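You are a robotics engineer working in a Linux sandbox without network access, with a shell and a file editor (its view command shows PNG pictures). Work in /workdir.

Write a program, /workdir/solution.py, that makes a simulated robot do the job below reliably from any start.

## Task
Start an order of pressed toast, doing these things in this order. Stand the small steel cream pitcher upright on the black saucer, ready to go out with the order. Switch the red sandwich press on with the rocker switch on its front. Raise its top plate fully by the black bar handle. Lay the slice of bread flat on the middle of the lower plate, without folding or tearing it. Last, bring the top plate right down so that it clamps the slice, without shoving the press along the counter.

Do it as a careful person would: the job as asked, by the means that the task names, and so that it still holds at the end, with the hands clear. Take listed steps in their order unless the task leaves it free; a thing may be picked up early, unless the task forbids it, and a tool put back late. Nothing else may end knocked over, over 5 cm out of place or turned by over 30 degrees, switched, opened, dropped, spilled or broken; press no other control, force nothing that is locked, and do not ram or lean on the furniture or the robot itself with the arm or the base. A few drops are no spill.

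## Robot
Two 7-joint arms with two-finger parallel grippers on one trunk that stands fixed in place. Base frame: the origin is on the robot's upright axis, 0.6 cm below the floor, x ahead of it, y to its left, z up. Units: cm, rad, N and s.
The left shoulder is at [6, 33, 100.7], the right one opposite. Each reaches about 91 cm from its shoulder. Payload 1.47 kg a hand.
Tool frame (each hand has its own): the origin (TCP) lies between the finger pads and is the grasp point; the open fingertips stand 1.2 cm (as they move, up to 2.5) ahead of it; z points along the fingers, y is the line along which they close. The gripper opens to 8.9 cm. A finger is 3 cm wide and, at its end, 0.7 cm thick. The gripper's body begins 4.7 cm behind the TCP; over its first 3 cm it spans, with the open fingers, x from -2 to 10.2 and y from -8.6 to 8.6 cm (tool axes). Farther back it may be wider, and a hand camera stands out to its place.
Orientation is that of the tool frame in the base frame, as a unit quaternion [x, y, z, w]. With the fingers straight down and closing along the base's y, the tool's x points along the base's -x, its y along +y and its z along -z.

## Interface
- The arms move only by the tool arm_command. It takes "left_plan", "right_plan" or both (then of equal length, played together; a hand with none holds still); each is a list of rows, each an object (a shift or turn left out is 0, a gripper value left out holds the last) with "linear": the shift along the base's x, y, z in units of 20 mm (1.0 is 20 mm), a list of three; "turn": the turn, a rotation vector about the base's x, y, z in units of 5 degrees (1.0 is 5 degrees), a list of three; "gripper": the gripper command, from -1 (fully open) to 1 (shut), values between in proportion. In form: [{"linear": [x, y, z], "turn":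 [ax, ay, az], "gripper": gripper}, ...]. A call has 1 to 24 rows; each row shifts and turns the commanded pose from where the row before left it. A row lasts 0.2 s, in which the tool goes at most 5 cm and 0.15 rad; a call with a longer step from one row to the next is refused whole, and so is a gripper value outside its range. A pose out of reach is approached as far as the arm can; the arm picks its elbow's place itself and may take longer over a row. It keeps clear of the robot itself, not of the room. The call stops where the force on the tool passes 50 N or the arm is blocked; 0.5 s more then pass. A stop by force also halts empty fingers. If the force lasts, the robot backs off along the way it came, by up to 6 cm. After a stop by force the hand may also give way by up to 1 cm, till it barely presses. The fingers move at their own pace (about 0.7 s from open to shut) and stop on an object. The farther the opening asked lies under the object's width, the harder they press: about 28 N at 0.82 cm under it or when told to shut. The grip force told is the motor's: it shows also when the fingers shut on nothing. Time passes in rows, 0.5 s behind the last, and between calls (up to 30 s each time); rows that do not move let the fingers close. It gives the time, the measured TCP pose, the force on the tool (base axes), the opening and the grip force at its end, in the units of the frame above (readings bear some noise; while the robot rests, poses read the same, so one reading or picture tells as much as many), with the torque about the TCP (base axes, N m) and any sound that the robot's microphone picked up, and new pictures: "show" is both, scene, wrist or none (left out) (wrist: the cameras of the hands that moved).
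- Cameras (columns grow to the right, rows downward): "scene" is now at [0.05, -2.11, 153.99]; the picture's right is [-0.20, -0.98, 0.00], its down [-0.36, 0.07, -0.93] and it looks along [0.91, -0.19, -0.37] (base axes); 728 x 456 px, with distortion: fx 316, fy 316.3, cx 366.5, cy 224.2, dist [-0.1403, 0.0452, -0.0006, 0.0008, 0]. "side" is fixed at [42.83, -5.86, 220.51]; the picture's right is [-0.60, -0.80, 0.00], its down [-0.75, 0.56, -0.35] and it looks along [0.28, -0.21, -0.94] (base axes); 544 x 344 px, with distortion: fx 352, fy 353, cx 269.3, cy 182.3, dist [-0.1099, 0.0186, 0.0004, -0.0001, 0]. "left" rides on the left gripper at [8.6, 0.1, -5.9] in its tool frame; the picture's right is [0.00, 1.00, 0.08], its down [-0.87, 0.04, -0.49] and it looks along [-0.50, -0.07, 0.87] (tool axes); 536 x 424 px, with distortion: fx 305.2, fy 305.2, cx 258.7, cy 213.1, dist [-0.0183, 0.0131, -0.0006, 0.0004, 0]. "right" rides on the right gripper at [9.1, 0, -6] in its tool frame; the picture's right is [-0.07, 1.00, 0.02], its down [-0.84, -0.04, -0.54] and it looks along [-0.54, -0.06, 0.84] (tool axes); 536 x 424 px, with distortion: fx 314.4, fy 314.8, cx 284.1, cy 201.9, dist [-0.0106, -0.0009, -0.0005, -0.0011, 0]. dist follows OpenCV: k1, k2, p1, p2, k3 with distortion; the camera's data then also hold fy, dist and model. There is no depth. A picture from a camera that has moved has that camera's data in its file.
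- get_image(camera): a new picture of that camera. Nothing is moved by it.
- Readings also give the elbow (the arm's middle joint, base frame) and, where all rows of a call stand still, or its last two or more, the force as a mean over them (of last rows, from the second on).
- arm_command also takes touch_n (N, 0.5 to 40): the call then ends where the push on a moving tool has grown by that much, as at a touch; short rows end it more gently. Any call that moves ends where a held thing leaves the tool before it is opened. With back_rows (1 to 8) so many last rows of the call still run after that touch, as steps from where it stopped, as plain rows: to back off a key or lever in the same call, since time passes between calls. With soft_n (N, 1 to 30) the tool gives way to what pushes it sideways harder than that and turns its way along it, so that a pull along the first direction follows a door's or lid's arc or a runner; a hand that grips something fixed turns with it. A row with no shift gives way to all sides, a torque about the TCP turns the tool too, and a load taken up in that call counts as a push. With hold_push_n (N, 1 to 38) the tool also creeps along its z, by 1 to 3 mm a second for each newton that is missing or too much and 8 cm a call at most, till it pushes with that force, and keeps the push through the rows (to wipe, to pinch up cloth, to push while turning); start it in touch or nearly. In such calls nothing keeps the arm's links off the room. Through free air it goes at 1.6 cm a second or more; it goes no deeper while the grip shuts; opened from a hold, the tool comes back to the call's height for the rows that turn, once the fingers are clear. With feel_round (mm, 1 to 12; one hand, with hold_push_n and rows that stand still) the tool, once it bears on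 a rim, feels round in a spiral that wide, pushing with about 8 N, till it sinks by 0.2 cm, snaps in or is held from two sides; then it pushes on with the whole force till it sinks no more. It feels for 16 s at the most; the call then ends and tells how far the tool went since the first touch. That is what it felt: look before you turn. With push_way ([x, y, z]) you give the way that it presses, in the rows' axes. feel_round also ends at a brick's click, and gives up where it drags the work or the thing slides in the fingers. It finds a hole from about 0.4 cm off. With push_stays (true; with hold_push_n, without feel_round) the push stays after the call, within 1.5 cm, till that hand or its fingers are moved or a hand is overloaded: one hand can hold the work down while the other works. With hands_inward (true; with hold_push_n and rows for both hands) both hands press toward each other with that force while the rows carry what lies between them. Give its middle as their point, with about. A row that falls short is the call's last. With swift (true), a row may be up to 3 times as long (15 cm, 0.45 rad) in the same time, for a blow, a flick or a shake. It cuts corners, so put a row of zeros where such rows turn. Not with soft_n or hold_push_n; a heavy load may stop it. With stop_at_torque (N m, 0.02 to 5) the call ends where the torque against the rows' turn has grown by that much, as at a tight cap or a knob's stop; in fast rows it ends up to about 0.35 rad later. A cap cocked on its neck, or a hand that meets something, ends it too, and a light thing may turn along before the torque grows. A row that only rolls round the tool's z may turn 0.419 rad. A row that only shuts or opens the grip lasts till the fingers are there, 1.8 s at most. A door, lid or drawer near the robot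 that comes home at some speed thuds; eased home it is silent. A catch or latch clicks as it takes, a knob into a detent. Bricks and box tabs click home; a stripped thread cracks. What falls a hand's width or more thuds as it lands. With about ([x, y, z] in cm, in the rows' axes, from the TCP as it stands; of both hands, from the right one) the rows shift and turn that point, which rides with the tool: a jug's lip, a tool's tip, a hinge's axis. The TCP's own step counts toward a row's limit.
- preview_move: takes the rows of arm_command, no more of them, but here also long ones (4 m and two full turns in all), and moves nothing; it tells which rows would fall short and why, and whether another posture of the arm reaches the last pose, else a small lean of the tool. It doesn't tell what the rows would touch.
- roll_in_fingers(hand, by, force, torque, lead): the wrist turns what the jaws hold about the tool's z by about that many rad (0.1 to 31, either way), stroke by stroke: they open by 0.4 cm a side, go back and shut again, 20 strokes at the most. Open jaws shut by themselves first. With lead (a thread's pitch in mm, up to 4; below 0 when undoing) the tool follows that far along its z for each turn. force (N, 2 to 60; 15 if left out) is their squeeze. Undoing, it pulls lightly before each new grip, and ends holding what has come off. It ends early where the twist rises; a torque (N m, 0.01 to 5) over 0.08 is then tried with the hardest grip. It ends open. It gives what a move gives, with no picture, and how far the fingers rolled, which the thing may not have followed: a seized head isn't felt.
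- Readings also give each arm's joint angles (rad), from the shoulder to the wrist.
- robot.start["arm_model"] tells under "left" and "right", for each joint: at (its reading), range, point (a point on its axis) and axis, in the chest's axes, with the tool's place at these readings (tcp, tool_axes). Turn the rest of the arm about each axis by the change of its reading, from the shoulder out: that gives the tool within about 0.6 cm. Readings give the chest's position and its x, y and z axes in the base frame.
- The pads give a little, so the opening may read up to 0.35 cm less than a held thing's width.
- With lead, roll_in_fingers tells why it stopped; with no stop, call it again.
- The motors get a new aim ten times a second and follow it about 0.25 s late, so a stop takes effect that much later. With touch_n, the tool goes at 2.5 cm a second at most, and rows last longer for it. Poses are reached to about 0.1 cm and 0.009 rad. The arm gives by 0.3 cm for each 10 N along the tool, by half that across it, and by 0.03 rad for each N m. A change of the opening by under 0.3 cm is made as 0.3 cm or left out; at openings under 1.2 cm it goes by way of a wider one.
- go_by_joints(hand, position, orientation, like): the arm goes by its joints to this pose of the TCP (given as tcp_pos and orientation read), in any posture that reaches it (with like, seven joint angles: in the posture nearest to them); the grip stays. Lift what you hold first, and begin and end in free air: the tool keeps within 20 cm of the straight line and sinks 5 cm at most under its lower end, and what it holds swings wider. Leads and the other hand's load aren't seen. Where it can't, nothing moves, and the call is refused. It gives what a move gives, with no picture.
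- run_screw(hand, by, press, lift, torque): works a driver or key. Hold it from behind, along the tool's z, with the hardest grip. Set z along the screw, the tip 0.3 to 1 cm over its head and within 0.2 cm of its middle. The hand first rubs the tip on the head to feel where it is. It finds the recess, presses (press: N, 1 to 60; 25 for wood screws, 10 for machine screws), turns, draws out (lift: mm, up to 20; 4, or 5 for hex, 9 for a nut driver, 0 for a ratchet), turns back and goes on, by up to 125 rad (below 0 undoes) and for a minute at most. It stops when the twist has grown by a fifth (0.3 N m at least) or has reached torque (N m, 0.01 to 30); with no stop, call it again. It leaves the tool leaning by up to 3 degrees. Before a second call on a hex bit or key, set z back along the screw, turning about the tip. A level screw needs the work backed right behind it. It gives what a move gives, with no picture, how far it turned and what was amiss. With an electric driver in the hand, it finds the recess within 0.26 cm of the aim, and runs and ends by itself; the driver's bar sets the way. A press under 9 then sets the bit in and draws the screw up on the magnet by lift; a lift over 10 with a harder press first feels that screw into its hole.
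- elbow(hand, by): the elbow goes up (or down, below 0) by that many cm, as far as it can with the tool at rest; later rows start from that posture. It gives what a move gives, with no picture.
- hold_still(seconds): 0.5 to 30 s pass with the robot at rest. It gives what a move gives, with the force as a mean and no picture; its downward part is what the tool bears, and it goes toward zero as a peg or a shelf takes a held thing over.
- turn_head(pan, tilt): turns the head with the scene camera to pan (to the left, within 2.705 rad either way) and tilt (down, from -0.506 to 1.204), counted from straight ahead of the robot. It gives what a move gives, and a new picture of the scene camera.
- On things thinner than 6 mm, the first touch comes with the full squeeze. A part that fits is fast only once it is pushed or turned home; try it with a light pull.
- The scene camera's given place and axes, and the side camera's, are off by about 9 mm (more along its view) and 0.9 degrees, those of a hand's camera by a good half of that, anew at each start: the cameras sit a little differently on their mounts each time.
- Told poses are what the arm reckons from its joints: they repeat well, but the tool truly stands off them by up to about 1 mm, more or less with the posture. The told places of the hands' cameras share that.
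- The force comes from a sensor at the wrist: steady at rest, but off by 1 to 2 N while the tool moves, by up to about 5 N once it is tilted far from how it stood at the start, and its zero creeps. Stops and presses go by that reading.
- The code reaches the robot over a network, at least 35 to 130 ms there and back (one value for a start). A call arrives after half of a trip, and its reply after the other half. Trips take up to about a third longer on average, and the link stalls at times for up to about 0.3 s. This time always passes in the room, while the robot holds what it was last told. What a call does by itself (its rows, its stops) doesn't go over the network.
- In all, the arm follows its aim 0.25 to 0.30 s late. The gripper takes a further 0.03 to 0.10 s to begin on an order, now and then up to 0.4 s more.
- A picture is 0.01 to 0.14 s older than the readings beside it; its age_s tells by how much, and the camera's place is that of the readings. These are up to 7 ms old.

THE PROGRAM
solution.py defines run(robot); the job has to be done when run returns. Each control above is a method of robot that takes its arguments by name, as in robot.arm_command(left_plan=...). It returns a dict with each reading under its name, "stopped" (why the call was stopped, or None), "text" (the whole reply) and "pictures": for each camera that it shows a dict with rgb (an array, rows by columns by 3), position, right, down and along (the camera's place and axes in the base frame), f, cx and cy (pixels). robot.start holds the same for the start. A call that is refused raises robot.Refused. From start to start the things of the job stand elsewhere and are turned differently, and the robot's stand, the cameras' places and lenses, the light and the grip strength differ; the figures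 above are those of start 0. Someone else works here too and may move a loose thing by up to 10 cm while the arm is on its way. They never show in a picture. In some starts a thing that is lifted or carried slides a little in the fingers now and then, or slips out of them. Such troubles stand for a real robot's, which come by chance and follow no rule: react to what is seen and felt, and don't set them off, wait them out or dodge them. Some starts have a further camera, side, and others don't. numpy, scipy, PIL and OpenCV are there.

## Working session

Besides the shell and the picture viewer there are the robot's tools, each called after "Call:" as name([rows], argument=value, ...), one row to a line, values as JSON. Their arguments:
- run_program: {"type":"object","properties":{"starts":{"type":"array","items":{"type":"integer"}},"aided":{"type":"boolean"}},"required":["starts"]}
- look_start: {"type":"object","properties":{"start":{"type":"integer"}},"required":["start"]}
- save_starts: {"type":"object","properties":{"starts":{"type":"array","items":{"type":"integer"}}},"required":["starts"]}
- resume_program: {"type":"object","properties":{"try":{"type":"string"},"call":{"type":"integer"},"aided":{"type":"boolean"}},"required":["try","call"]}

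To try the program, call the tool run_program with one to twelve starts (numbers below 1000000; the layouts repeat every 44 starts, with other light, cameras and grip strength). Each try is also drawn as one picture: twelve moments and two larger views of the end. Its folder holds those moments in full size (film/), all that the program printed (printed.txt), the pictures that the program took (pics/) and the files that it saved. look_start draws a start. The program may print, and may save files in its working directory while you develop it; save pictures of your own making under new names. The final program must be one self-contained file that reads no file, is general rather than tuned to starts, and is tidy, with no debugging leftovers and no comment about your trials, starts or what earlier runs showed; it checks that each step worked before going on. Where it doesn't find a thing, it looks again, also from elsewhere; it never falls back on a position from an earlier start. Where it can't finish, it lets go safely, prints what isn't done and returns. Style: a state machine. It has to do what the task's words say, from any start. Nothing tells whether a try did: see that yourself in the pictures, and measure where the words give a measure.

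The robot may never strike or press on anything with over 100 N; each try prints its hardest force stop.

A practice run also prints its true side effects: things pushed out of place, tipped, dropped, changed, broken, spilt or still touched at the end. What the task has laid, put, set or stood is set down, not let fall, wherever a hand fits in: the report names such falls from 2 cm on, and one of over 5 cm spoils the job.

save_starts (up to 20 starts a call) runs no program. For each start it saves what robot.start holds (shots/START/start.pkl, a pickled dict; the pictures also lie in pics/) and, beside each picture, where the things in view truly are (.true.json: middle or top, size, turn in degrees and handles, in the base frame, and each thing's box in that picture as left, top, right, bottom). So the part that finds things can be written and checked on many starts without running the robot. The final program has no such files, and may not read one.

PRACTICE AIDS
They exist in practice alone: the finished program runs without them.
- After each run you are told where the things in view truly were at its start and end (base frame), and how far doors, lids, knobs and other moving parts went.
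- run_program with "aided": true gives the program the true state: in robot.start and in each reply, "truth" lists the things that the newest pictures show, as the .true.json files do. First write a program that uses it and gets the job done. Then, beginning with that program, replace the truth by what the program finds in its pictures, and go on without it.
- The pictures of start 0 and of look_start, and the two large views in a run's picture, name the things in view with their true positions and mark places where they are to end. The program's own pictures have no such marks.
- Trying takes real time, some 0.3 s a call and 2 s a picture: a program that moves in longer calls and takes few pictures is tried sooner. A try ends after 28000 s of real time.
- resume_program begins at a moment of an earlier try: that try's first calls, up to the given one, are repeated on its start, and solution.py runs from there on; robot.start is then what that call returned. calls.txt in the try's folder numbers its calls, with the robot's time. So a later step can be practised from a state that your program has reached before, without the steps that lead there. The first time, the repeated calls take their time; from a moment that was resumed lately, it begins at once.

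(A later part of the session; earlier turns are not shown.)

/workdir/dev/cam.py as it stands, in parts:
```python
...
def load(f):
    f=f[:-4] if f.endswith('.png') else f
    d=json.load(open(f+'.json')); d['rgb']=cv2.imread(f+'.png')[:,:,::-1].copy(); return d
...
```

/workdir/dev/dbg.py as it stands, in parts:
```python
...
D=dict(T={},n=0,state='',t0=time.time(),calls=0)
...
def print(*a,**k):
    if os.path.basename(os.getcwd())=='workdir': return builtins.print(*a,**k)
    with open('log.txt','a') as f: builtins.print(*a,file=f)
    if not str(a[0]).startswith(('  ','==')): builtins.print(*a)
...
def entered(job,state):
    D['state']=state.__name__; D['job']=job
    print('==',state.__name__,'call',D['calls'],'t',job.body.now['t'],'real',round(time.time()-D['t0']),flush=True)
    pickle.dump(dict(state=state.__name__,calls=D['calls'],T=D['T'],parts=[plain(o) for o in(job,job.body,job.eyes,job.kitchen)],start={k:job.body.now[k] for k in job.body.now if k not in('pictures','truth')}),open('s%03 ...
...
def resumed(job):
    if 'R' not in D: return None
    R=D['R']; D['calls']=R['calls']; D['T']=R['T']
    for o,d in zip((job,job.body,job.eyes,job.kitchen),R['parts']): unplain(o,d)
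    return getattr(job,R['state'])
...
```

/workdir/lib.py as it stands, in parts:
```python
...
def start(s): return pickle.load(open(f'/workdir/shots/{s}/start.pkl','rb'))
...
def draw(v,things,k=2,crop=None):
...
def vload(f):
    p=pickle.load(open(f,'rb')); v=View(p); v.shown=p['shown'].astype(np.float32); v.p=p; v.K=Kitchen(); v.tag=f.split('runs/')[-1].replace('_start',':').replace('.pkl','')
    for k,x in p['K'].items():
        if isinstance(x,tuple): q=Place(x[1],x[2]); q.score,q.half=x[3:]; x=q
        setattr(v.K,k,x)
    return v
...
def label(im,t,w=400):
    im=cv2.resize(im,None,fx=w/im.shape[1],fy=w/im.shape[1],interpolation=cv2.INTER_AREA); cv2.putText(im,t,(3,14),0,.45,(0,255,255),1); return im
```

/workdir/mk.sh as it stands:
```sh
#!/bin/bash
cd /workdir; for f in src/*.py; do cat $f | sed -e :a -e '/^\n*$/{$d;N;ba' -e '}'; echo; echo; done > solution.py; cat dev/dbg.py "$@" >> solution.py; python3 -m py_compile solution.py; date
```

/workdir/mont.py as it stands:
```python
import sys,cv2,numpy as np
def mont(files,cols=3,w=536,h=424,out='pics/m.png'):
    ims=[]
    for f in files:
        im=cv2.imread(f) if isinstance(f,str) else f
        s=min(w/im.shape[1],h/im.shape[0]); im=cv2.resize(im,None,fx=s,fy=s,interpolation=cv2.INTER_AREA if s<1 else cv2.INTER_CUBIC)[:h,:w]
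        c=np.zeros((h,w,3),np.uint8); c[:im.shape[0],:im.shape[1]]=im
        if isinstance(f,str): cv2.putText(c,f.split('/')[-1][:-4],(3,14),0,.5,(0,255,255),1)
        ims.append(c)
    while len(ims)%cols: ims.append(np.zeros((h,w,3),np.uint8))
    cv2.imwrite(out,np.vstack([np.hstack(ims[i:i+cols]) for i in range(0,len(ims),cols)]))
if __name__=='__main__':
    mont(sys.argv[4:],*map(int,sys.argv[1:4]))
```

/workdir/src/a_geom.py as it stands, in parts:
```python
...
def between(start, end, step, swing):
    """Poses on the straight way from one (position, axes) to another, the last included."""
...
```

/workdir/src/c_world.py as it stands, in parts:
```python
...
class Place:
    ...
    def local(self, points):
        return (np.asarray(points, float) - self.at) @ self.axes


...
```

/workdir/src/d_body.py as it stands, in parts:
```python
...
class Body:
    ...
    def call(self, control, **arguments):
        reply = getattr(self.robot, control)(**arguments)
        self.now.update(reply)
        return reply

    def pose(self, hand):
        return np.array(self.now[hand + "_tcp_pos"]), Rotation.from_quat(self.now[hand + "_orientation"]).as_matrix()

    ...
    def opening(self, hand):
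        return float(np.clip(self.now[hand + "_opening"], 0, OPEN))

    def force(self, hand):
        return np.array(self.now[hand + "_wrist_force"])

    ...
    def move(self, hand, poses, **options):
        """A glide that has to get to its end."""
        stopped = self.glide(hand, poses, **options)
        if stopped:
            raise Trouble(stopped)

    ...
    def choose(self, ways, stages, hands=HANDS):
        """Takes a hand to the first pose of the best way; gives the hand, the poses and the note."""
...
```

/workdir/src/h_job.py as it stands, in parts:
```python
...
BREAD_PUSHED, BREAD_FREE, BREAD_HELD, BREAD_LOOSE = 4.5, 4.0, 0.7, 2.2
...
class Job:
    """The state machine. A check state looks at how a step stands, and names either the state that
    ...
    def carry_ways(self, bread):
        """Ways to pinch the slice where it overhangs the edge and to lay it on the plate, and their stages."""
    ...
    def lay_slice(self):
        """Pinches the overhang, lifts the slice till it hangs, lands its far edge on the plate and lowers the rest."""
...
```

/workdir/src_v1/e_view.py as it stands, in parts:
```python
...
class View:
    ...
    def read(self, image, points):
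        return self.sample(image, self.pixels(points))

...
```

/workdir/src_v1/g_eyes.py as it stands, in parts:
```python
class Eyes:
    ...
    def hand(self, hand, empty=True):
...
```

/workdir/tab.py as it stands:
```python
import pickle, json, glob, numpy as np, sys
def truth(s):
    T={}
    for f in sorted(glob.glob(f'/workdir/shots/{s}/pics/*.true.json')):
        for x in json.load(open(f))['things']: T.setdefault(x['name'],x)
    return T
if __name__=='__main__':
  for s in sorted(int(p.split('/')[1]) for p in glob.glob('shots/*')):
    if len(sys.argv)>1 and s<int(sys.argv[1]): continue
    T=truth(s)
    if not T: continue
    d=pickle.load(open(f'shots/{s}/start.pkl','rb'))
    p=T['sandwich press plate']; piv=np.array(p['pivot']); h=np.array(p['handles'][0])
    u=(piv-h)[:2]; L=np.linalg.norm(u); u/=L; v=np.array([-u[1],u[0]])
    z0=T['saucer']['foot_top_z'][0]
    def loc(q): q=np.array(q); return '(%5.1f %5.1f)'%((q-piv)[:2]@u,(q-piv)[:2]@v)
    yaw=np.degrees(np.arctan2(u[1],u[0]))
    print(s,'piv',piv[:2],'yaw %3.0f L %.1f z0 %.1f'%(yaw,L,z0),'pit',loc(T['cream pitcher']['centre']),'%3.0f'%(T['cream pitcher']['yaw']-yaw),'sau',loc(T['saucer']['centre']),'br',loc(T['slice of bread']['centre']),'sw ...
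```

View /workdir/pics/m.png

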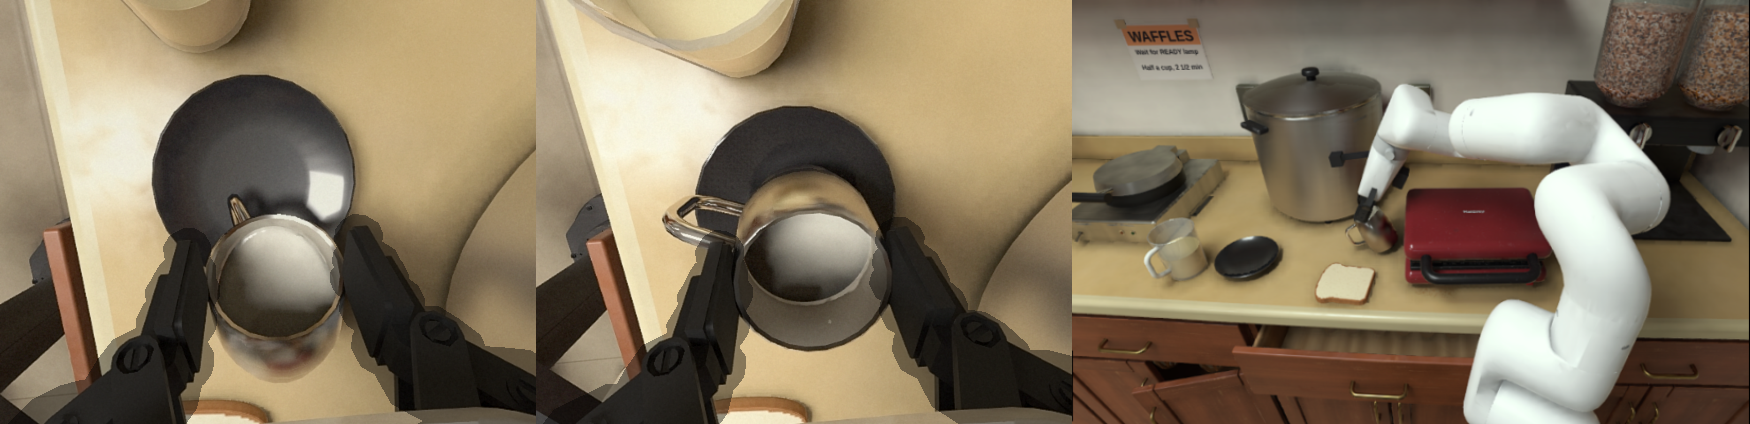

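```bash
cd /workdir && python - <<'E'
from lib import *
ims=[]
for f in sorted(glob.glob('runs/022_start0/v2[1-7]*'))+sorted(glob.glob('runs/022_start16/v2[4-8]*')):
    v=vload(f); ims.append(label(cv2.resize(draw(v,[],1),(536,424)),v.tag,320))
cv2.imwrite('pics/m.png',np.vstack([np.hstack(ims[:6]),np.hstack(ims[6:12])]))
E
cat > dev/x1.py <<'E'
def run(robot):
    R=pickle.load(open('/workdir/resume.pkl','rb')); print(robot.start['text'][-300:])
    D['R']=R; robot.start={**R['start'],**robot.start}
    j=Job(robot); resumed(j); entered(j,j.lay_slice); b=j.body
    g=b.glide
    def glide(hand,poses,**k):
        poses=list(poses)
        r=g(hand,poses,**k); t=D['T'].get('slice of bread')
        if b.opening(hand)<3:
            j.eyes.hand(hand,False); t=D['T'].get('slice of bread')
            print('   g',D['calls'],b.opening(hand),b.now[hand+'_grip_force'],b.force(hand),j.kitchen.press.local(b.pose(hand)[0]),j.kitchen.press.local(t['corners'])[:,[0,2]].round(1).tolist())
        return r
    b.glide=glide
    j.lay_slice()
E
cp runs/022_start0/s126.pkl resume.pkl; ./mk.sh dev/x1.py
```

```text
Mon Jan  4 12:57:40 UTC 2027
```

View /workdir/pics/m.png

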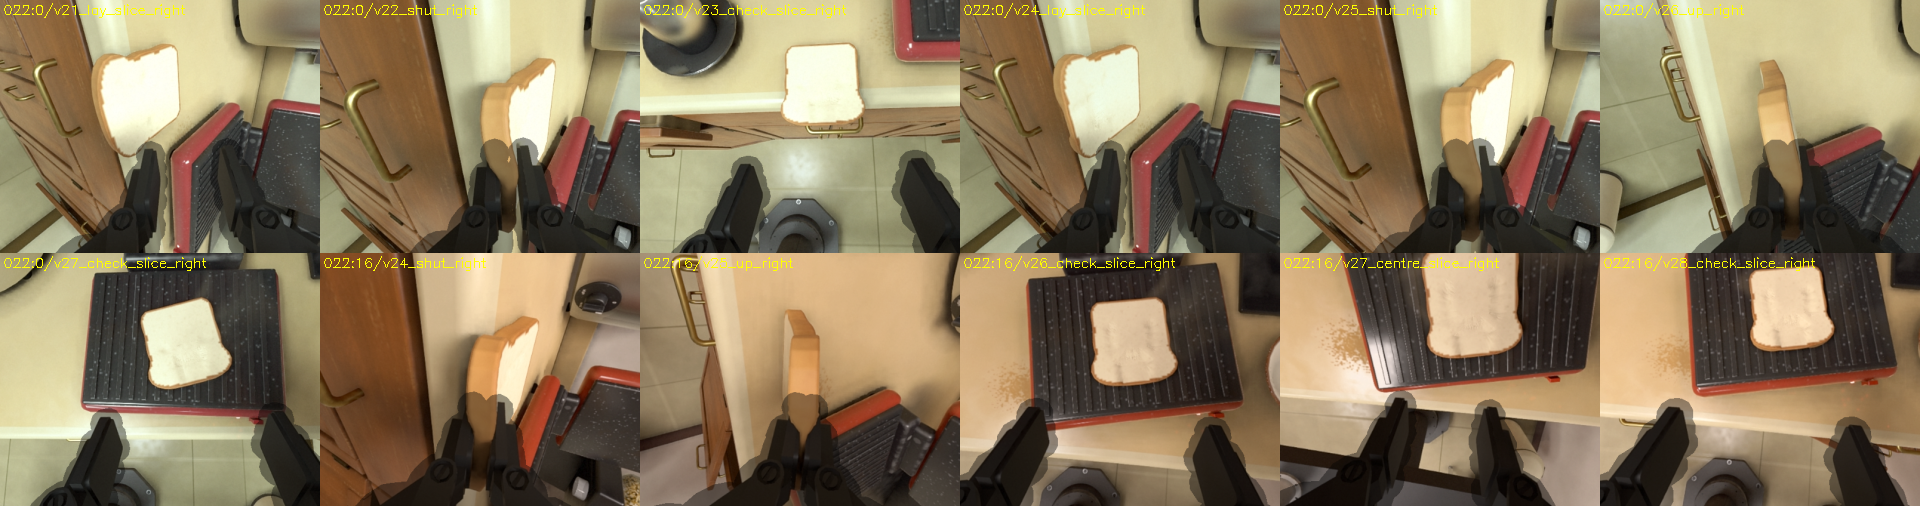

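Call:
resume_program(try="022_start0", call=126, aided=true)

```text
start 0: the program ran to its end; ended at 262 s after 23 calls; force stops 0; side effects: bread is folded, crumpled or torn; picture: runs/023_start0/film.png
truly, at the start (base frame, cm): cream pitcher middle [82.3, -12.5, 96.5], turned 81.0 degrees; saucer middle [68.0, 5.8, 93.1], turned -33.0 degrees; sandwich press switch middle [62.8, -49.0, 94.8], turned to -7.0 degrees (shut -7.0, open 7.0); sandwich press plate middle [74.3, -38.0, 101.3], turned to -0.0 degrees (shut 0.0, open 100.0); slice of bread middle [68.5, -13.2, 92.7]; batter cup middle [68.0, 24.6, 97.5], turned -96.0 degrees
truly, at the end (base frame, cm): cream pitcher middle [68.5, 7.1, 97.4], turned 74.0 degrees; saucer middle [68.0, 5.8, 93.1], turned -33.0 degrees; sandwich press switch middle [61.5, -48.9, 94.8], turned to 7.0 degrees (shut -7.0, open 7.0); sandwich press plate middle [91.6, -38.1, 112.6], turned to 100.0 degrees (shut 0.0, open 100.0); slice of bread middle [71.7, -38.5, 98.5]; second sandwich press plate top [73.6, -38.0, 97.9], turned -90.0 degrees; sandwich press middle [75.3, -38.0, 95.4], turned -90.0 degrees; bowl middle [65.6, -71.6, 94.4], turned 163.0 degrees; oat ring knob middle [90.0, -69.9, 118.5], turned to 0.0 degrees (shut 0.0, open 300.0); soup drawer middle [74.0, -15.5, 76.7], slid to 0.0 (shut 0.0, open 34.0)
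truly, parts that move: sandwich press switch turns from -7 (shut) to 7 (open) degrees: -7 at the start, -7 to 7 on the way, 7 at the end; sandwich press plate turns from 0 (shut) to 100 (open) degrees: -0 at the start, -0 to 100 on the way, 100 at the end; waffle baker switch turns from -24 (shut) to 24 (open) degrees: -24 at the start, -24 to -24 on the way, -24 at the end; sugar pourer lid turns from 0 (shut) to 100 (open) degrees: -0 at the start, -0 to -0 on the way, -0 at the end; sugar pourer lid turns from 0 (shut) to 100 (open) degrees: -0 at the start, -0 to -0 on the way, -0 at the end; sugar pourer lid turns from 0 (shut) to 100 (open) degrees: -0 at the start, -0 to -0 on the way, -0 at the end; sugar pourer lid turns from 0 (shut) to 100 (open) degrees: -0 at the start, -0 to -0 on the way, -0 at the end; oat ring knob turns from 0 (shut) to 300 (open) degrees: 0 at the start, 0 to 0 on the way, 0 at the end
taken
```

```bash
cd /workdir && grep -v fingers runs/023_start0/log.txt | tr -s ' ' | cut -c1-220; python - <<'E'
from lib import *
ims=[]
for f in sorted(glob.glob('runs/023_start0/v*'))[-6:]:
    v=vload(f); ims.append(label(draw(v,[],1)[:,100:436],v.tag,320))
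cv2.imwrite('pics/m.png',np.hstack(ims[:6]))
E
```

```text
taken
== lay_slice call 126 t 232.7 real 400
 posture off [-0. -0.01 0.02 -0. 0.07 0.01 -0.05]
 chose right 1.42 [(0, 30, -90, 15)] [-0.49 -0.52 0.95 2.64 0.12 -0.07 -1.17]
 found slice <[ 60.03 -13.58 92.08] 3.0> 0.94 [5.62 5.34] err [ 0.13 0.02 -0. ] 0.0
 g 133 0.8 2.2 [-0.4 0.1 -0.3] [-32.11 24.06 2.02] [[-32.8, 1.2], [-32.3, 1.3], [-22.7, 0.2], [-23.2, 0.3]]
 g 135 0.76 2.0 [-0.5 0.2 -0.2] [-32.1 24.1 2.03] [[-32.8, 1.1], [-32.3, 1.3], [-22.7, 0.2], [-23.2, 0.3]]
 shut w 0.76 g 2.0 F [-0.5 0.2 -0.2] (array([0.19, 1.11, 4.12]), array([ 1.89, 47.94, 0.92]))
 heard: rip 137
 g 138 0.76 1.6 [-0.7 0.2 -0.2] [-27.56 24.41 12.87] [[-28.6, 11.5], [-27.8, 11.9], [-23.4, 4.7], [-24.2, 4.2]]
 up w 0.76 g 1.6 F [-0.7 0.2 -0.2] (array([ 0.13, -0.53, 4.48]), array([ 4.09, 47.9 , 8.72]))
 g 141 0.76 1.3 [-0.6 0.4 -0.1] [-13.18 0.27 18.99] [[-15.2, 17.5], [-12.3, 18.0], [-7.8, 11.0], [-10.6, 10.4]]
 g 143 0.76 0.9 [-0.5 0.2 -0.1] [-19.12 -1.34 8.72] [[-21.0, 7.8], [-18.4, 8.0], [-9.3, 6.9], [-11.7, 6.8]]
 g 145 2.17 0.2 [-0.5 0.1 -0.2] [-18.64 -1.28 9.28] [[-21.0, 7.6], [-18.3, 7.9], [-9.2, 6.8], [-11.7, 6.8]]
 g 147 2.17 0.1 [-0.4 0.4 0. ] [-22. -2.19 9.31] [[-21.2, 6.7], [-18.5, 6.7], [-9.3, 6.0], [-11.7, 6.1]]
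 g 149 2.17 0.0 [-0.4 0.2 0.2] [-24.92 -2.91 17.36] [[-21.2, 6.7], [-18.5, 6.7], [-9.3, 6.0], [-11.7, 6.1]]
```

View /workdir/pics/m.png

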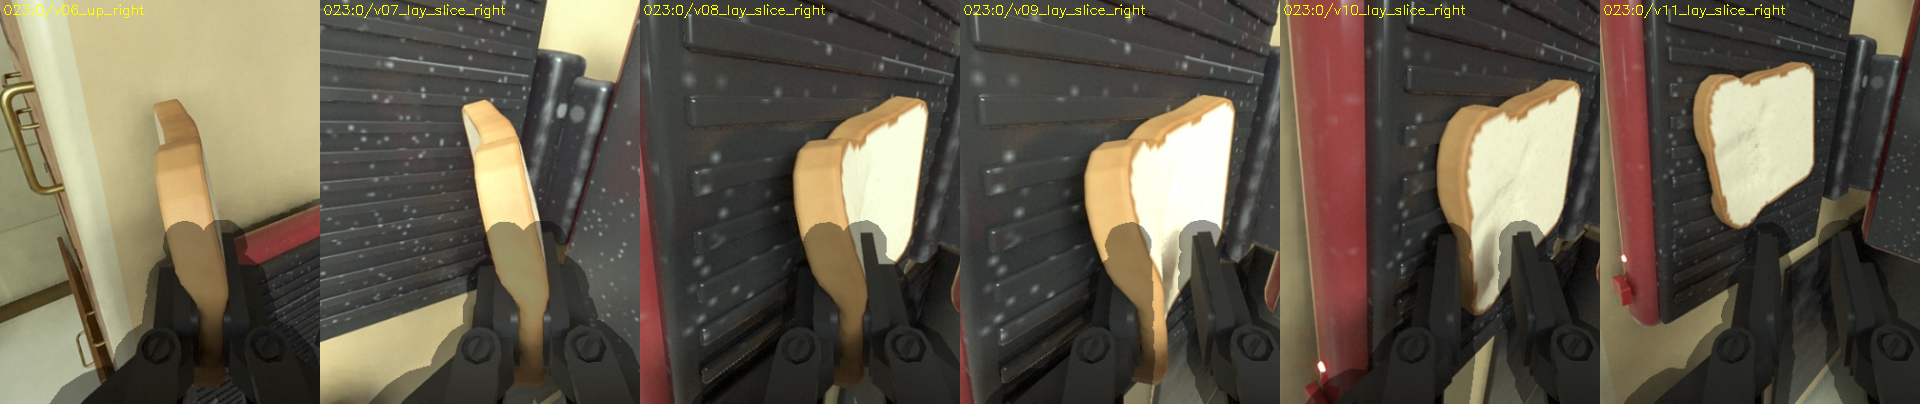

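```bash
cd /workdir && cat > dev/x1.py <<'E'
def run(robot):
    R=pickle.load(open('/workdir/resume.pkl','rb')); X=eval(open('/workdir/X').read())
    D['R']=R; robot.start={**R['start'],**robot.start}
    j=Job(robot); resumed(j); entered(j,j.lay_slice); b=j.body; K=j.kitchen
    ways,st=j.carry_ways(K.bread)
    hand,poses,_=b.choose([w for w in ways if w[2][1]==X['pitch']],st)
    def show(tag):
        j.eyes.hand(hand,False); t=D['T'].get('slice of bread')
        print('  ',tag,b.opening(hand),b.now[hand+'_grip_force'],b.force(hand),K.counter.local(b.pose(hand)[0])[[0,2]],K.counter.local(t['corners'])[:,[0,2]].round(1).tolist(),{k:v for k,v in t.items() if k not in('name','corners','centre','size','yaw','tilt','foot_top_z','box')})
    b.move(hand, poses[1:2], step=1.5); b.glide(hand, poses[2:3], step=0.5, touch_n=4); show('under')
    b.glide(hand, poses[3:4], step=0.6, opening=X.get('w',BREAD_HELD)); show('shut')
    b.call('hold_still',seconds=3); show('wait')
    for p in between(poses[3],poses[4],2,1): b.move(hand,[p],step=1,swing=.08); show('lift')
E
echo "dict(pitch=30)" > X; ./mk.sh dev/x1.py
```

```text
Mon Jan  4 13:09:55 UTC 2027
```

Call:
resume_program(try="022_start0", call=126, aided=true)

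```text
start 0: the program ran to its end; ended at 253 s after 21 calls; force stops 0; side effects: bread is folded, crumpled or torn; bread is still touched; bread doesn't lie flat; picture: runs/024_start0/film.png
truly, at the start (base frame, cm): cream pitcher middle [82.3, -12.5, 96.5], turned 81.0 degrees; saucer middle [68.0, 5.8, 93.1], turned -33.0 degrees; sandwich press switch middle [62.8, -49.0, 94.8], turned to -7.0 degrees (shut -7.0, open 7.0); sandwich press plate middle [74.3, -38.0, 101.3], turned to -0.0 degrees (shut 0.0, open 100.0); slice of bread middle [68.5, -13.2, 92.7]; batter cup middle [68.0, 24.6, 97.5], turned -96.0 degrees
truly, at the end (base frame, cm): cream pitcher middle [68.5, 7.1, 97.4], turned 74.0 degrees; saucer middle [68.0, 5.8, 93.1], turned -33.0 degrees; sandwich press plate middle [91.6, -38.1, 112.6], turned to 100.0 degrees (shut 0.0, open 100.0); slice of bread middle [61.1, -13.7, 100.5]; second sandwich press plate top [73.6, -38.0, 97.9], turned -90.0 degrees; soup kettle heat dial middle [80.8, 1.6, 97.2], turned to 210.0 degrees (shut 210.0, open 0.0); sandwich press middle [75.3, -38.0, 95.4], turned -90.0 degrees; soup drawer middle [74.0, -15.5, 76.7], slid to 0.0 (shut 0.0, open 34.0); batter cup middle [68.0, 24.6, 97.5], turned -96.0 degrees; soup kettle middle [98.2, 3.5, 107.0], turned -84.0 degrees
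truly, parts that move: sandwich press switch turns from -7 (shut) to 7 (open) degrees: -7 at the start, -7 to 7 on the way, 7 at the end; sandwich press plate turns from 0 (shut) to 100 (open) degrees: -0 at the start, -0 to 100 on the way, 100 at the end; soup kettle heat dial turns from 210 (shut) to 0 (open) degrees: 210 at the start, 210 to 210 on the way, 210 at the end; soup drawer slides from 0 (shut) to 340 (open) mm: 0 at the start, 0 to 0 on the way, 0 at the end
```

```bash
cd /workdir && grep -v fingers runs/024_start0/log.txt | tr -s ' ' | cut -c1-220; python - <<'E'
from lib import *
ims=[]
for f in sorted(glob.glob('runs/024_start0/v*'))[:7]:
    if 'v03' in f: continue
    v=vload(f); v.shown[:]=1; ims.append(label(draw(v,[],2)[150:,300:750],v.tag,320))
cv2.imwrite('pics/m.png',np.hstack(ims[:6]))
E
```

```text
== lay_slice call 126 t 232.7 real 0
 posture off [ 0. -0. 0.01 0. 0.05 -0. -0.05]
 chose right 1.42 [(0, 30, -90, 15)] [-0.49 -0.52 0.95 2.64 0.12 -0.07 -1.17]
 under 3.95 0.0 [-1.1 0.1 -0.1] [-1.35 1.21] [[-1.9, 0.8], [-1.9, 0.8], [7.8, 1.0], [7.9, 0.3]] {'top_z': 93.4}
 heard: rip 132
 shut 0.8 2.3 [-0.2 0.3 -0.1] [-2.2 1.97] [[-2.6, 1.2], [-2.7, 1.3], [7.0, 0.2], [7.1, 0.3]] {'top_z': 95.0}
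 wait 0.76 1.2 [-0.2 0.3 -0.1] [-2.2 1.96] [[-2.6, 1.1], [-2.7, 1.2], [7.0, 0.2], [7.1, 0.3]] {'top_z': 95.0}
 lift 0.76 1.8 [-0.6 0. -0.2] [-1.48 3.81] [[-2.0, 2.9], [-2.0, 3.0], [7.4, 1.0], [7.3, 0.9]] {'top_z': 96.9}
 lift 0.76 1.6 [-0.4 0. -0.3] [-0.67 5.67] [[-1.3, 4.8], [-1.3, 5.0], [7.6, 1.0], [7.8, 1.0]] {'top_z': 98.8}
 lift 0.76 1.6 [-0.5 0. -0.5] [0.04 7.45] [[-0.3, 5.9], [-0.6, 6.8], [7.1, 0.9], [7.5, 1.0]] {'top_z': 100.7}
 lift 0.76 0.9 [-0.4 0.2 -0.3] [0.85 9.25] [[0.3, 7.8], [0.4, 8.1], [5.7, 1.6], [5.6, 1.2]] {'top_z': 102.5}
 lift 0.76 1.8 [-0.4 0.4 -0.2] [ 1.56 10.97] [[1.0, 9.6], [1.1, 9.9], [6.0, 3.0], [5.8, 2.6]] {'top_z': 104.3}
 lift 0.87 0.4 [-0.4 0.3 -0.5] [ 2.3 12.83] [[1.8, 11.3], [1.8, 11.8], [5.5, 4.3], [5.2, 3.6]] {'top_z': 106.0}
```

View /workdir/pics/m.png

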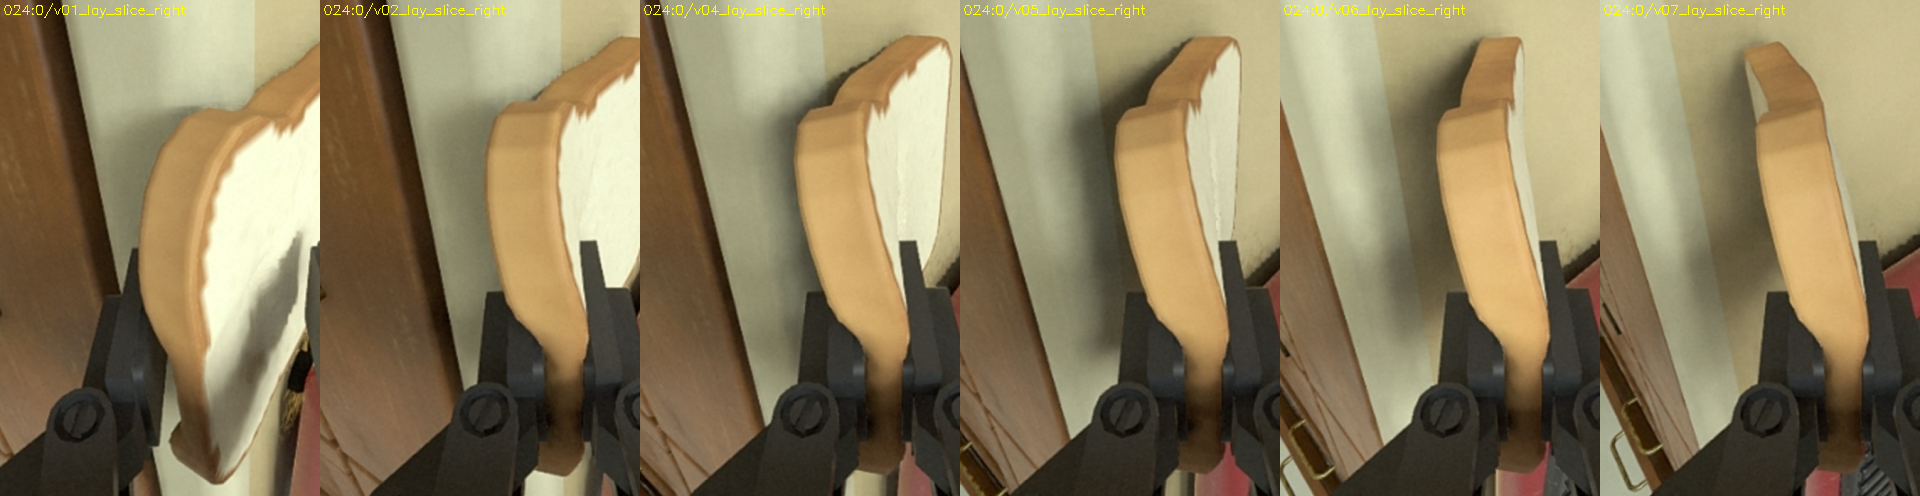

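```bash
cd /workdir && python - <<'E'
s=open('dev/x1.py').read()
i=s.index('    b.move(hand, poses[1:2]')
s=s[:i]+'''    b.move(hand, poses[1:2], step=1.5); b.glide(hand, poses[2:3], step=0.5, touch_n=4); show('under')
    for w in X['w']:
        b.glide(hand, poses[3:4], step=0.6, opening=w); show('shut')
        b.glide(hand,between(poses[3],poses[4],2,1)[:2],step=1,swing=.08); show('lift')
        b.glide(hand,poses[3:4],step=1,swing=.08); b.glide(hand,poses[2:3],step=.6,opening=BREAD_FREE)
'''
s=s.replace(",{k:v for k,v in t.items() if k not in('name','corners','centre','size','yaw','tilt','foot_top_z','box')}","")
open('dev/x1.py','w').write(s)
E
echo "dict(pitch=20,w=[.9,.9,.9,.7,.7,.7,.5,.5])" > X; ./mk.sh dev/x1.py; grep -h "shut w\|up w\|rip" runs/0[01]*/log.txt runs/022*/log.txt runs/0[01]*/printed.txt | grep -v grip | tr -s ' ' | cut -c1-110 | tail -44 | paste - - | cut -c1-150
```

```text
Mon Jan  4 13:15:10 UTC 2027
 up w 0.55 g 4.5 F [-0.7 0.4 -0.3] (array([ 0.11, -0.66, 5.05]), array([ 4.29, 47.88, 8.32]))	 shut w 0.84 g 4.0 F [-0.3 0. -0.3] (array([0.19, 1.28, 
 up w 0.79 g 2.5 F [-0.6 0.6 0.1] (array([ 0.12, -1.05, 4.99]), array([ 3.92, 42.73, 8.06]))	 shut w 0.84 g 3.5 F [ 0.4 -0.1 0.1] (array([ 0.01, -0.95
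 shut w 0.59 g 5.1 F [ 0. -0.3 0. ] (array([-0.29, -0.93, 5.29]), array([ 2.86, 43.47, 0.77]))	 up w 0.47 g 4.2 F [ 0.2 0. -0.6] (array([-0.25, 1.09, 
 shut w 0.93 g 2.7 F [ 1.5 1.8 -1. ] (array([-0.02, -1.17, 5.08]), array([ 2.78, 52.26, 0.8 ]))	 up w 0.38 g 8.4 F [ 0.8 0.9 -0.8] (array([-0.06, 1.02
 shut w 0.84 g 3.1 F [-0.2 -0.7 0.1] (array([-0.24, 0.92, 4.35]), array([ 2.1 , 37.37, 0.9 ]))	 up w 0.84 g 1.9 F [-0.1 -0.3 0. ] (array([-0.19, -0.52
 shut w 0.88 g 2.5 F [ 2.2 -0.1 -0.8] (array([-0.04, -0.91, 4.43]), array([ 2.03, 42.73, 0.86]))	 up w 0.88 g 2.1 F [ 0.7 0.2 -0.9] (array([-0.1 , 0.5
 shut w 0.84 g 3.0 F [-2.7 -0.4 -0.3] (array([-0.12, -0.92, 5.22]), array([ 2.72, 41.4 , 0.74]))	 up w 0.8 g 2.8 F [-1.5 0.8 -0.4] (array([-0.19, 1.25
 shut w 0.77 g 3.0 F [-0.5 -0.2 0.2] (array([ 0. , -1.36, 4.65]), array([ 2.47, 46.44, 0.91]))	 up w 0.77 g 2.1 F [-0.3 -0.2 -0.5] (array([0.12, 0.92,
 shut w 0.8 g 3.1 F [ 0.2 -0.3 -0.1] (array([-0.09, 0.74, 4.73]), array([ 2.23, 52.85, 0.76]))	 up w 0.77 g 2.6 F [ 0.4 -0.4 -0.5] (array([ 0.06, -0.7
 shut w 0.21 g 23.9 F [ 0.1 -0.3 0. ] (array([0.63, 1.67, 5.6 ]), array([ 1.8 , 19.23, 0.66]))	 up w 0.17 g 24.7 F [ 0.3 -0.2 -0.5] (array([ 0.58, -1.
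 shut w 0.53 g 6.7 F [ 0.3 -0.4 -0.6] (array([0.03, 1.17, 4.85]), array([ 2.61, 42.85, 0.84]))	 up w 0.45 g 6.7 F [ 0. -0.4 -0.5] (array([-0. , -0.77,
 shut w 0.66 g 4.5 F [ 1.4 0.3 -0.3] (array([ 0.13, -1.32, 4.47]), array([ 1.88, 41.34, 0.85]))	 up w 0.62 g 3.0 F [ 0.8 0.1 -0.5] (array([0.19, 0.89,
 shut w 1.08 g 0.1 F [-0.6 0.1 0. ] (array([0.09, 1.39, 4.76]), array([ 2.58, 47.89, 0.82]))	 shut w 0.76 g 1.8 F [-0.2 0.1 -0.1] (array([0.18, 1.18, 
 up w 0.76 g 1.4 F [-0.5 0. -0.3] (array([ 0.18, -0.48, 4.69]), array([ 4.29, 47.89, 8.52]))	 heard: rip
 shut w 0.84 g 3.2 F [-2.7 -0.4 -0.1] (array([-0.16, -0.96, 5.12]), array([ 2.79, 41.3 , 0.82]))	 up w 0.8 g 2.2 F [-0.7 0.2 -0.8] (array([-0.13, 1.22
 shut w 0.84 g 3.3 F [-0.4 0.1 0.2] (array([0.15, 1.32, 4.93]), array([ 2.74, 42.51, 0.97]))	 up w 0.29 g 11.7 F [-0.1 0.2 0. ] (array([ 0.08, -0.75, 
 shut w 0.51 g 7.4 F [ 1.7 1.6 -0.7] (array([-0. , -0.9, 5. ]), array([ 2.62, 52.27, 0.78]))	 up w 0.38 g 7.4 F [ 0.6 0.8 -0.9] (array([-0.06, 0.85, 5
 shut w 0.77 g 3.4 F [ 0.3 -0.3 -0.1] (array([0.04, 0.73, 4.72]), array([ 2.21, 53.14, 0.76]))	 up w 0.77 g 2.3 F [ 0.2 0. -0.3] (array([ 0.04, -0.87,
 shut w 0.53 g 7.5 F [ 0.2 0.2 -0.5] (array([-0.1 , 0.94, 5.03]), array([ 2.63, 42.81, 0.86]))	 up w 0.39 g 6.8 F [ 0.5 0.1 -0.6] (array([-0.09, -1.13
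 shut w 0.82 g 3.3 F [ 1.6 0.1 -0.1] (array([ 0.14, -1.43, 4.74]), array([ 2.08, 41.45, 0.85]))	 up w 0.74 g 2.4 F [ 0.9 0.3 -0.6] (array([0.23, 0.96,
 shut w 0.91 g 3.4 F [-6.9 -2.3 -0.4] (array([-0.03, 1.49, 4.64]), array([ 2.64, 42.23, 0.97]))	 up w 0.87 g 1.7 F [ 0.2 -0.2 -0.8] (array([-0.04, -0.
 shut w 1.04 g 6.8 F [-3.4 4. -1.4] (array([0.03, 1.51, 5.52]), array([ 3.42, 45.69, 0.76]))	 up w 0.85 g 1.8 F [ 1.4 -0.5 -0.2] (array([ 0.06, -1.02,
```

Call:
resume_program(try="022_start0", call=126, aided=true)

```text
start 0: the program ran to its end; ended at 282 s after 54 calls; force stops 0; side effects: bread is still touched; picture: runs/025_start0/film.png
truly, at the start (base frame, cm): cream pitcher middle [82.3, -12.5, 96.5], turned 81.0 degrees; saucer middle [68.0, 5.8, 93.1], turned -33.0 degrees; sandwich press switch middle [62.8, -49.0, 94.8], turned to -7.0 degrees (shut -7.0, open 7.0); sandwich press plate middle [74.3, -38.0, 101.3], turned to -0.0 degrees (shut 0.0, open 100.0); slice of bread middle [68.5, -13.2, 92.7]; batter cup middle [68.0, 24.6, 97.5], turned -96.0 degrees
truly, at the end (base frame, cm): cream pitcher middle [68.5, 7.1, 97.4], turned 74.0 degrees; saucer middle [68.0, 5.8, 93.1], turned -33.0 degrees; sandwich press switch middle [61.5, -48.9, 94.8], turned to 7.0 degrees (shut -7.0, open 7.0); sandwich press plate middle [91.6, -38.1, 112.6], turned to 100.0 degrees (shut 0.0, open 100.0); slice of bread middle [57.1, -12.9, 92.6]; second sandwich press plate top [73.6, -38.0, 97.9], turned -90.0 degrees; soup drawer middle [74.0, -15.5, 76.7], slid to 0.0 (shut 0.0, open 34.0); soup kettle heat dial middle [80.8, 1.6, 97.2], turned to 210.0 degrees (shut 210.0, open 0.0); sandwich press middle [75.3, -38.0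, 95.4], turned -90.0 degrees; batter cup middle [68.0, 24.6, 97.5], turned -96.0 degrees
truly, parts that move: sandwich press switch turns from -7 (shut) to 7 (open) degrees: -7 at the start, -7 to 7 on the way, 7 at the end; sandwich press plate turns from 0 (shut) to 100 (open) degrees: -0 at the start, -0 to 100 on the way, 100 at the end; soup kettle heat dial turns from 210 (shut) to 0 (open) degrees: 210 at the start, 210 to 210 on the way, 210 at the end; soup drawer slides from 0 (shut) to 340 (open) mm: 0 at the start, 0 to 0 on the way, 0 at the end
```

```bash
cd /workdir && grep -v fingers runs/025_start0/log.txt | tr -s ' ' | cut -c1-220
```

```text
== lay_slice call 126 t 232.7 real 0
 posture off [ 0.08 -0.04 -0.06 0. -0.03 0.05 0. ]
 chose right 1.83 [(-15, 20, -90, 0)] [ 1.67 -0.46 -0.91 2.38 -1.53 1.02 0.24]
 under 3.95 0.1 [-0.5 0.2 0.3] [-2.17 1.52] [[-1.8, 0.8], [-1.9, 0.8], [7.8, 1.0], [7.9, 0.3]]
 shut 0.97 0.4 [-0.6 0. -0.1] [-2.77 1.63] [[-2.2, 1.0], [-2.2, 0.8], [7.5, 0.2], [7.5, 0.3]]
 lift 0.91 0.6 [-0.4 -0.1 -0.4] [-1.51 5.26] [[-1.0, 4.8], [-1.8, 2.7], [7.7, 1.0], [8.1, 1.1]]
 shut 0.91 0.7 [-0.3 0. -0.2] [-2.78 1.67] [[-2.6, 1.2], [-2.6, 0.8], [7.1, 0.2], [7.1, 0.3]]
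 lift 0.91 0.4 [-0.3 -0.1 -0.2] [-1.49 5.26] [[-1.3, 4.9], [-2.0, 2.9], [7.5, 1.0], [7.8, 1.1]]
 shut 0.87 2.0 [-0.4 -0.1 0. ] [-2.79 1.63] [[-2.8, 1.3], [-2.9, 0.9], [6.8, 0.2], [6.9, 0.3]]
 lift 0.84 1.0 [-0.6 0.2 -0.4] [-1.48 5.26] [[-1.6, 5.1], [-2.1, 3.3], [7.3, 1.0], [7.5, 1.1]]
 shut 0.8 2.7 [-0.4 0.3 -0.3] [-2.84 1.69] [[-3.2, 1.4], [-3.3, 1.0], [6.5, 0.2], [6.5, 0.3]]
 lift 0.76 1.7 [-0.6 0. -0.4] [-1.47 5.26] [[-1.8, 5.3], [-2.4, 3.7], [6.9, 1.0], [7.1, 1.1]]
 shut 0.44 13.7 [-0.4 0.3 0.1] [-2.83 1.66] [[-3.8, 0.9], [6.0, 0.2], [6.2, 0.3], [-3.5, 1.3]]
 lift 0.36 13.4 [-0.6 0.3 -0.4] [-1.51 5.25] [[-2.3, 5.2], [-2.7, 4.3], [6.5, 1.0], [6.7, 1.0]]
 shut 0.65 1.3 [-0.3 0.1 -0.2] [-2.79 1.68] [[-4.1, 0.9], [5.7, 0.2], [5.9, 0.3], [-3.8, 1.4]]
 lift 0.65 1.6 [-0.7 0.3 -0.3] [-1.51 5.24] [[-2.5, 5.4], [-3.0, 4.4], [6.2, 1.0], [6.4, 1.0]]
 shut 0.61 2.9 [-0.4 0. -0.1] [-2.79 1.64] [[-4.5, 1.0], [5.3, 0.2], [5.5, 0.3], [-4.2, 1.5]]
 lift 0.55 2.4 [-0.4 0.3 -0.5] [-1.51 5.29] [[-2.9, 5.7], [-3.4, 4.2], [5.8, 0.9], [5.9, 1.0]]
 shut 0.51 5.0 [-0.5 0.2 0.1] [-2.83 1.67] [[-4.9, 1.1], [4.8, 0.2], [5.0, 0.3], [-4.6, 1.5]]
 lift 0.72 0.6 [-0.8 0.2 -0.4] [-1.5 5.23] [[-3.3, 5.6], [-3.7, 4.8], [5.3, 0.9], [5.5, 0.9]]
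```

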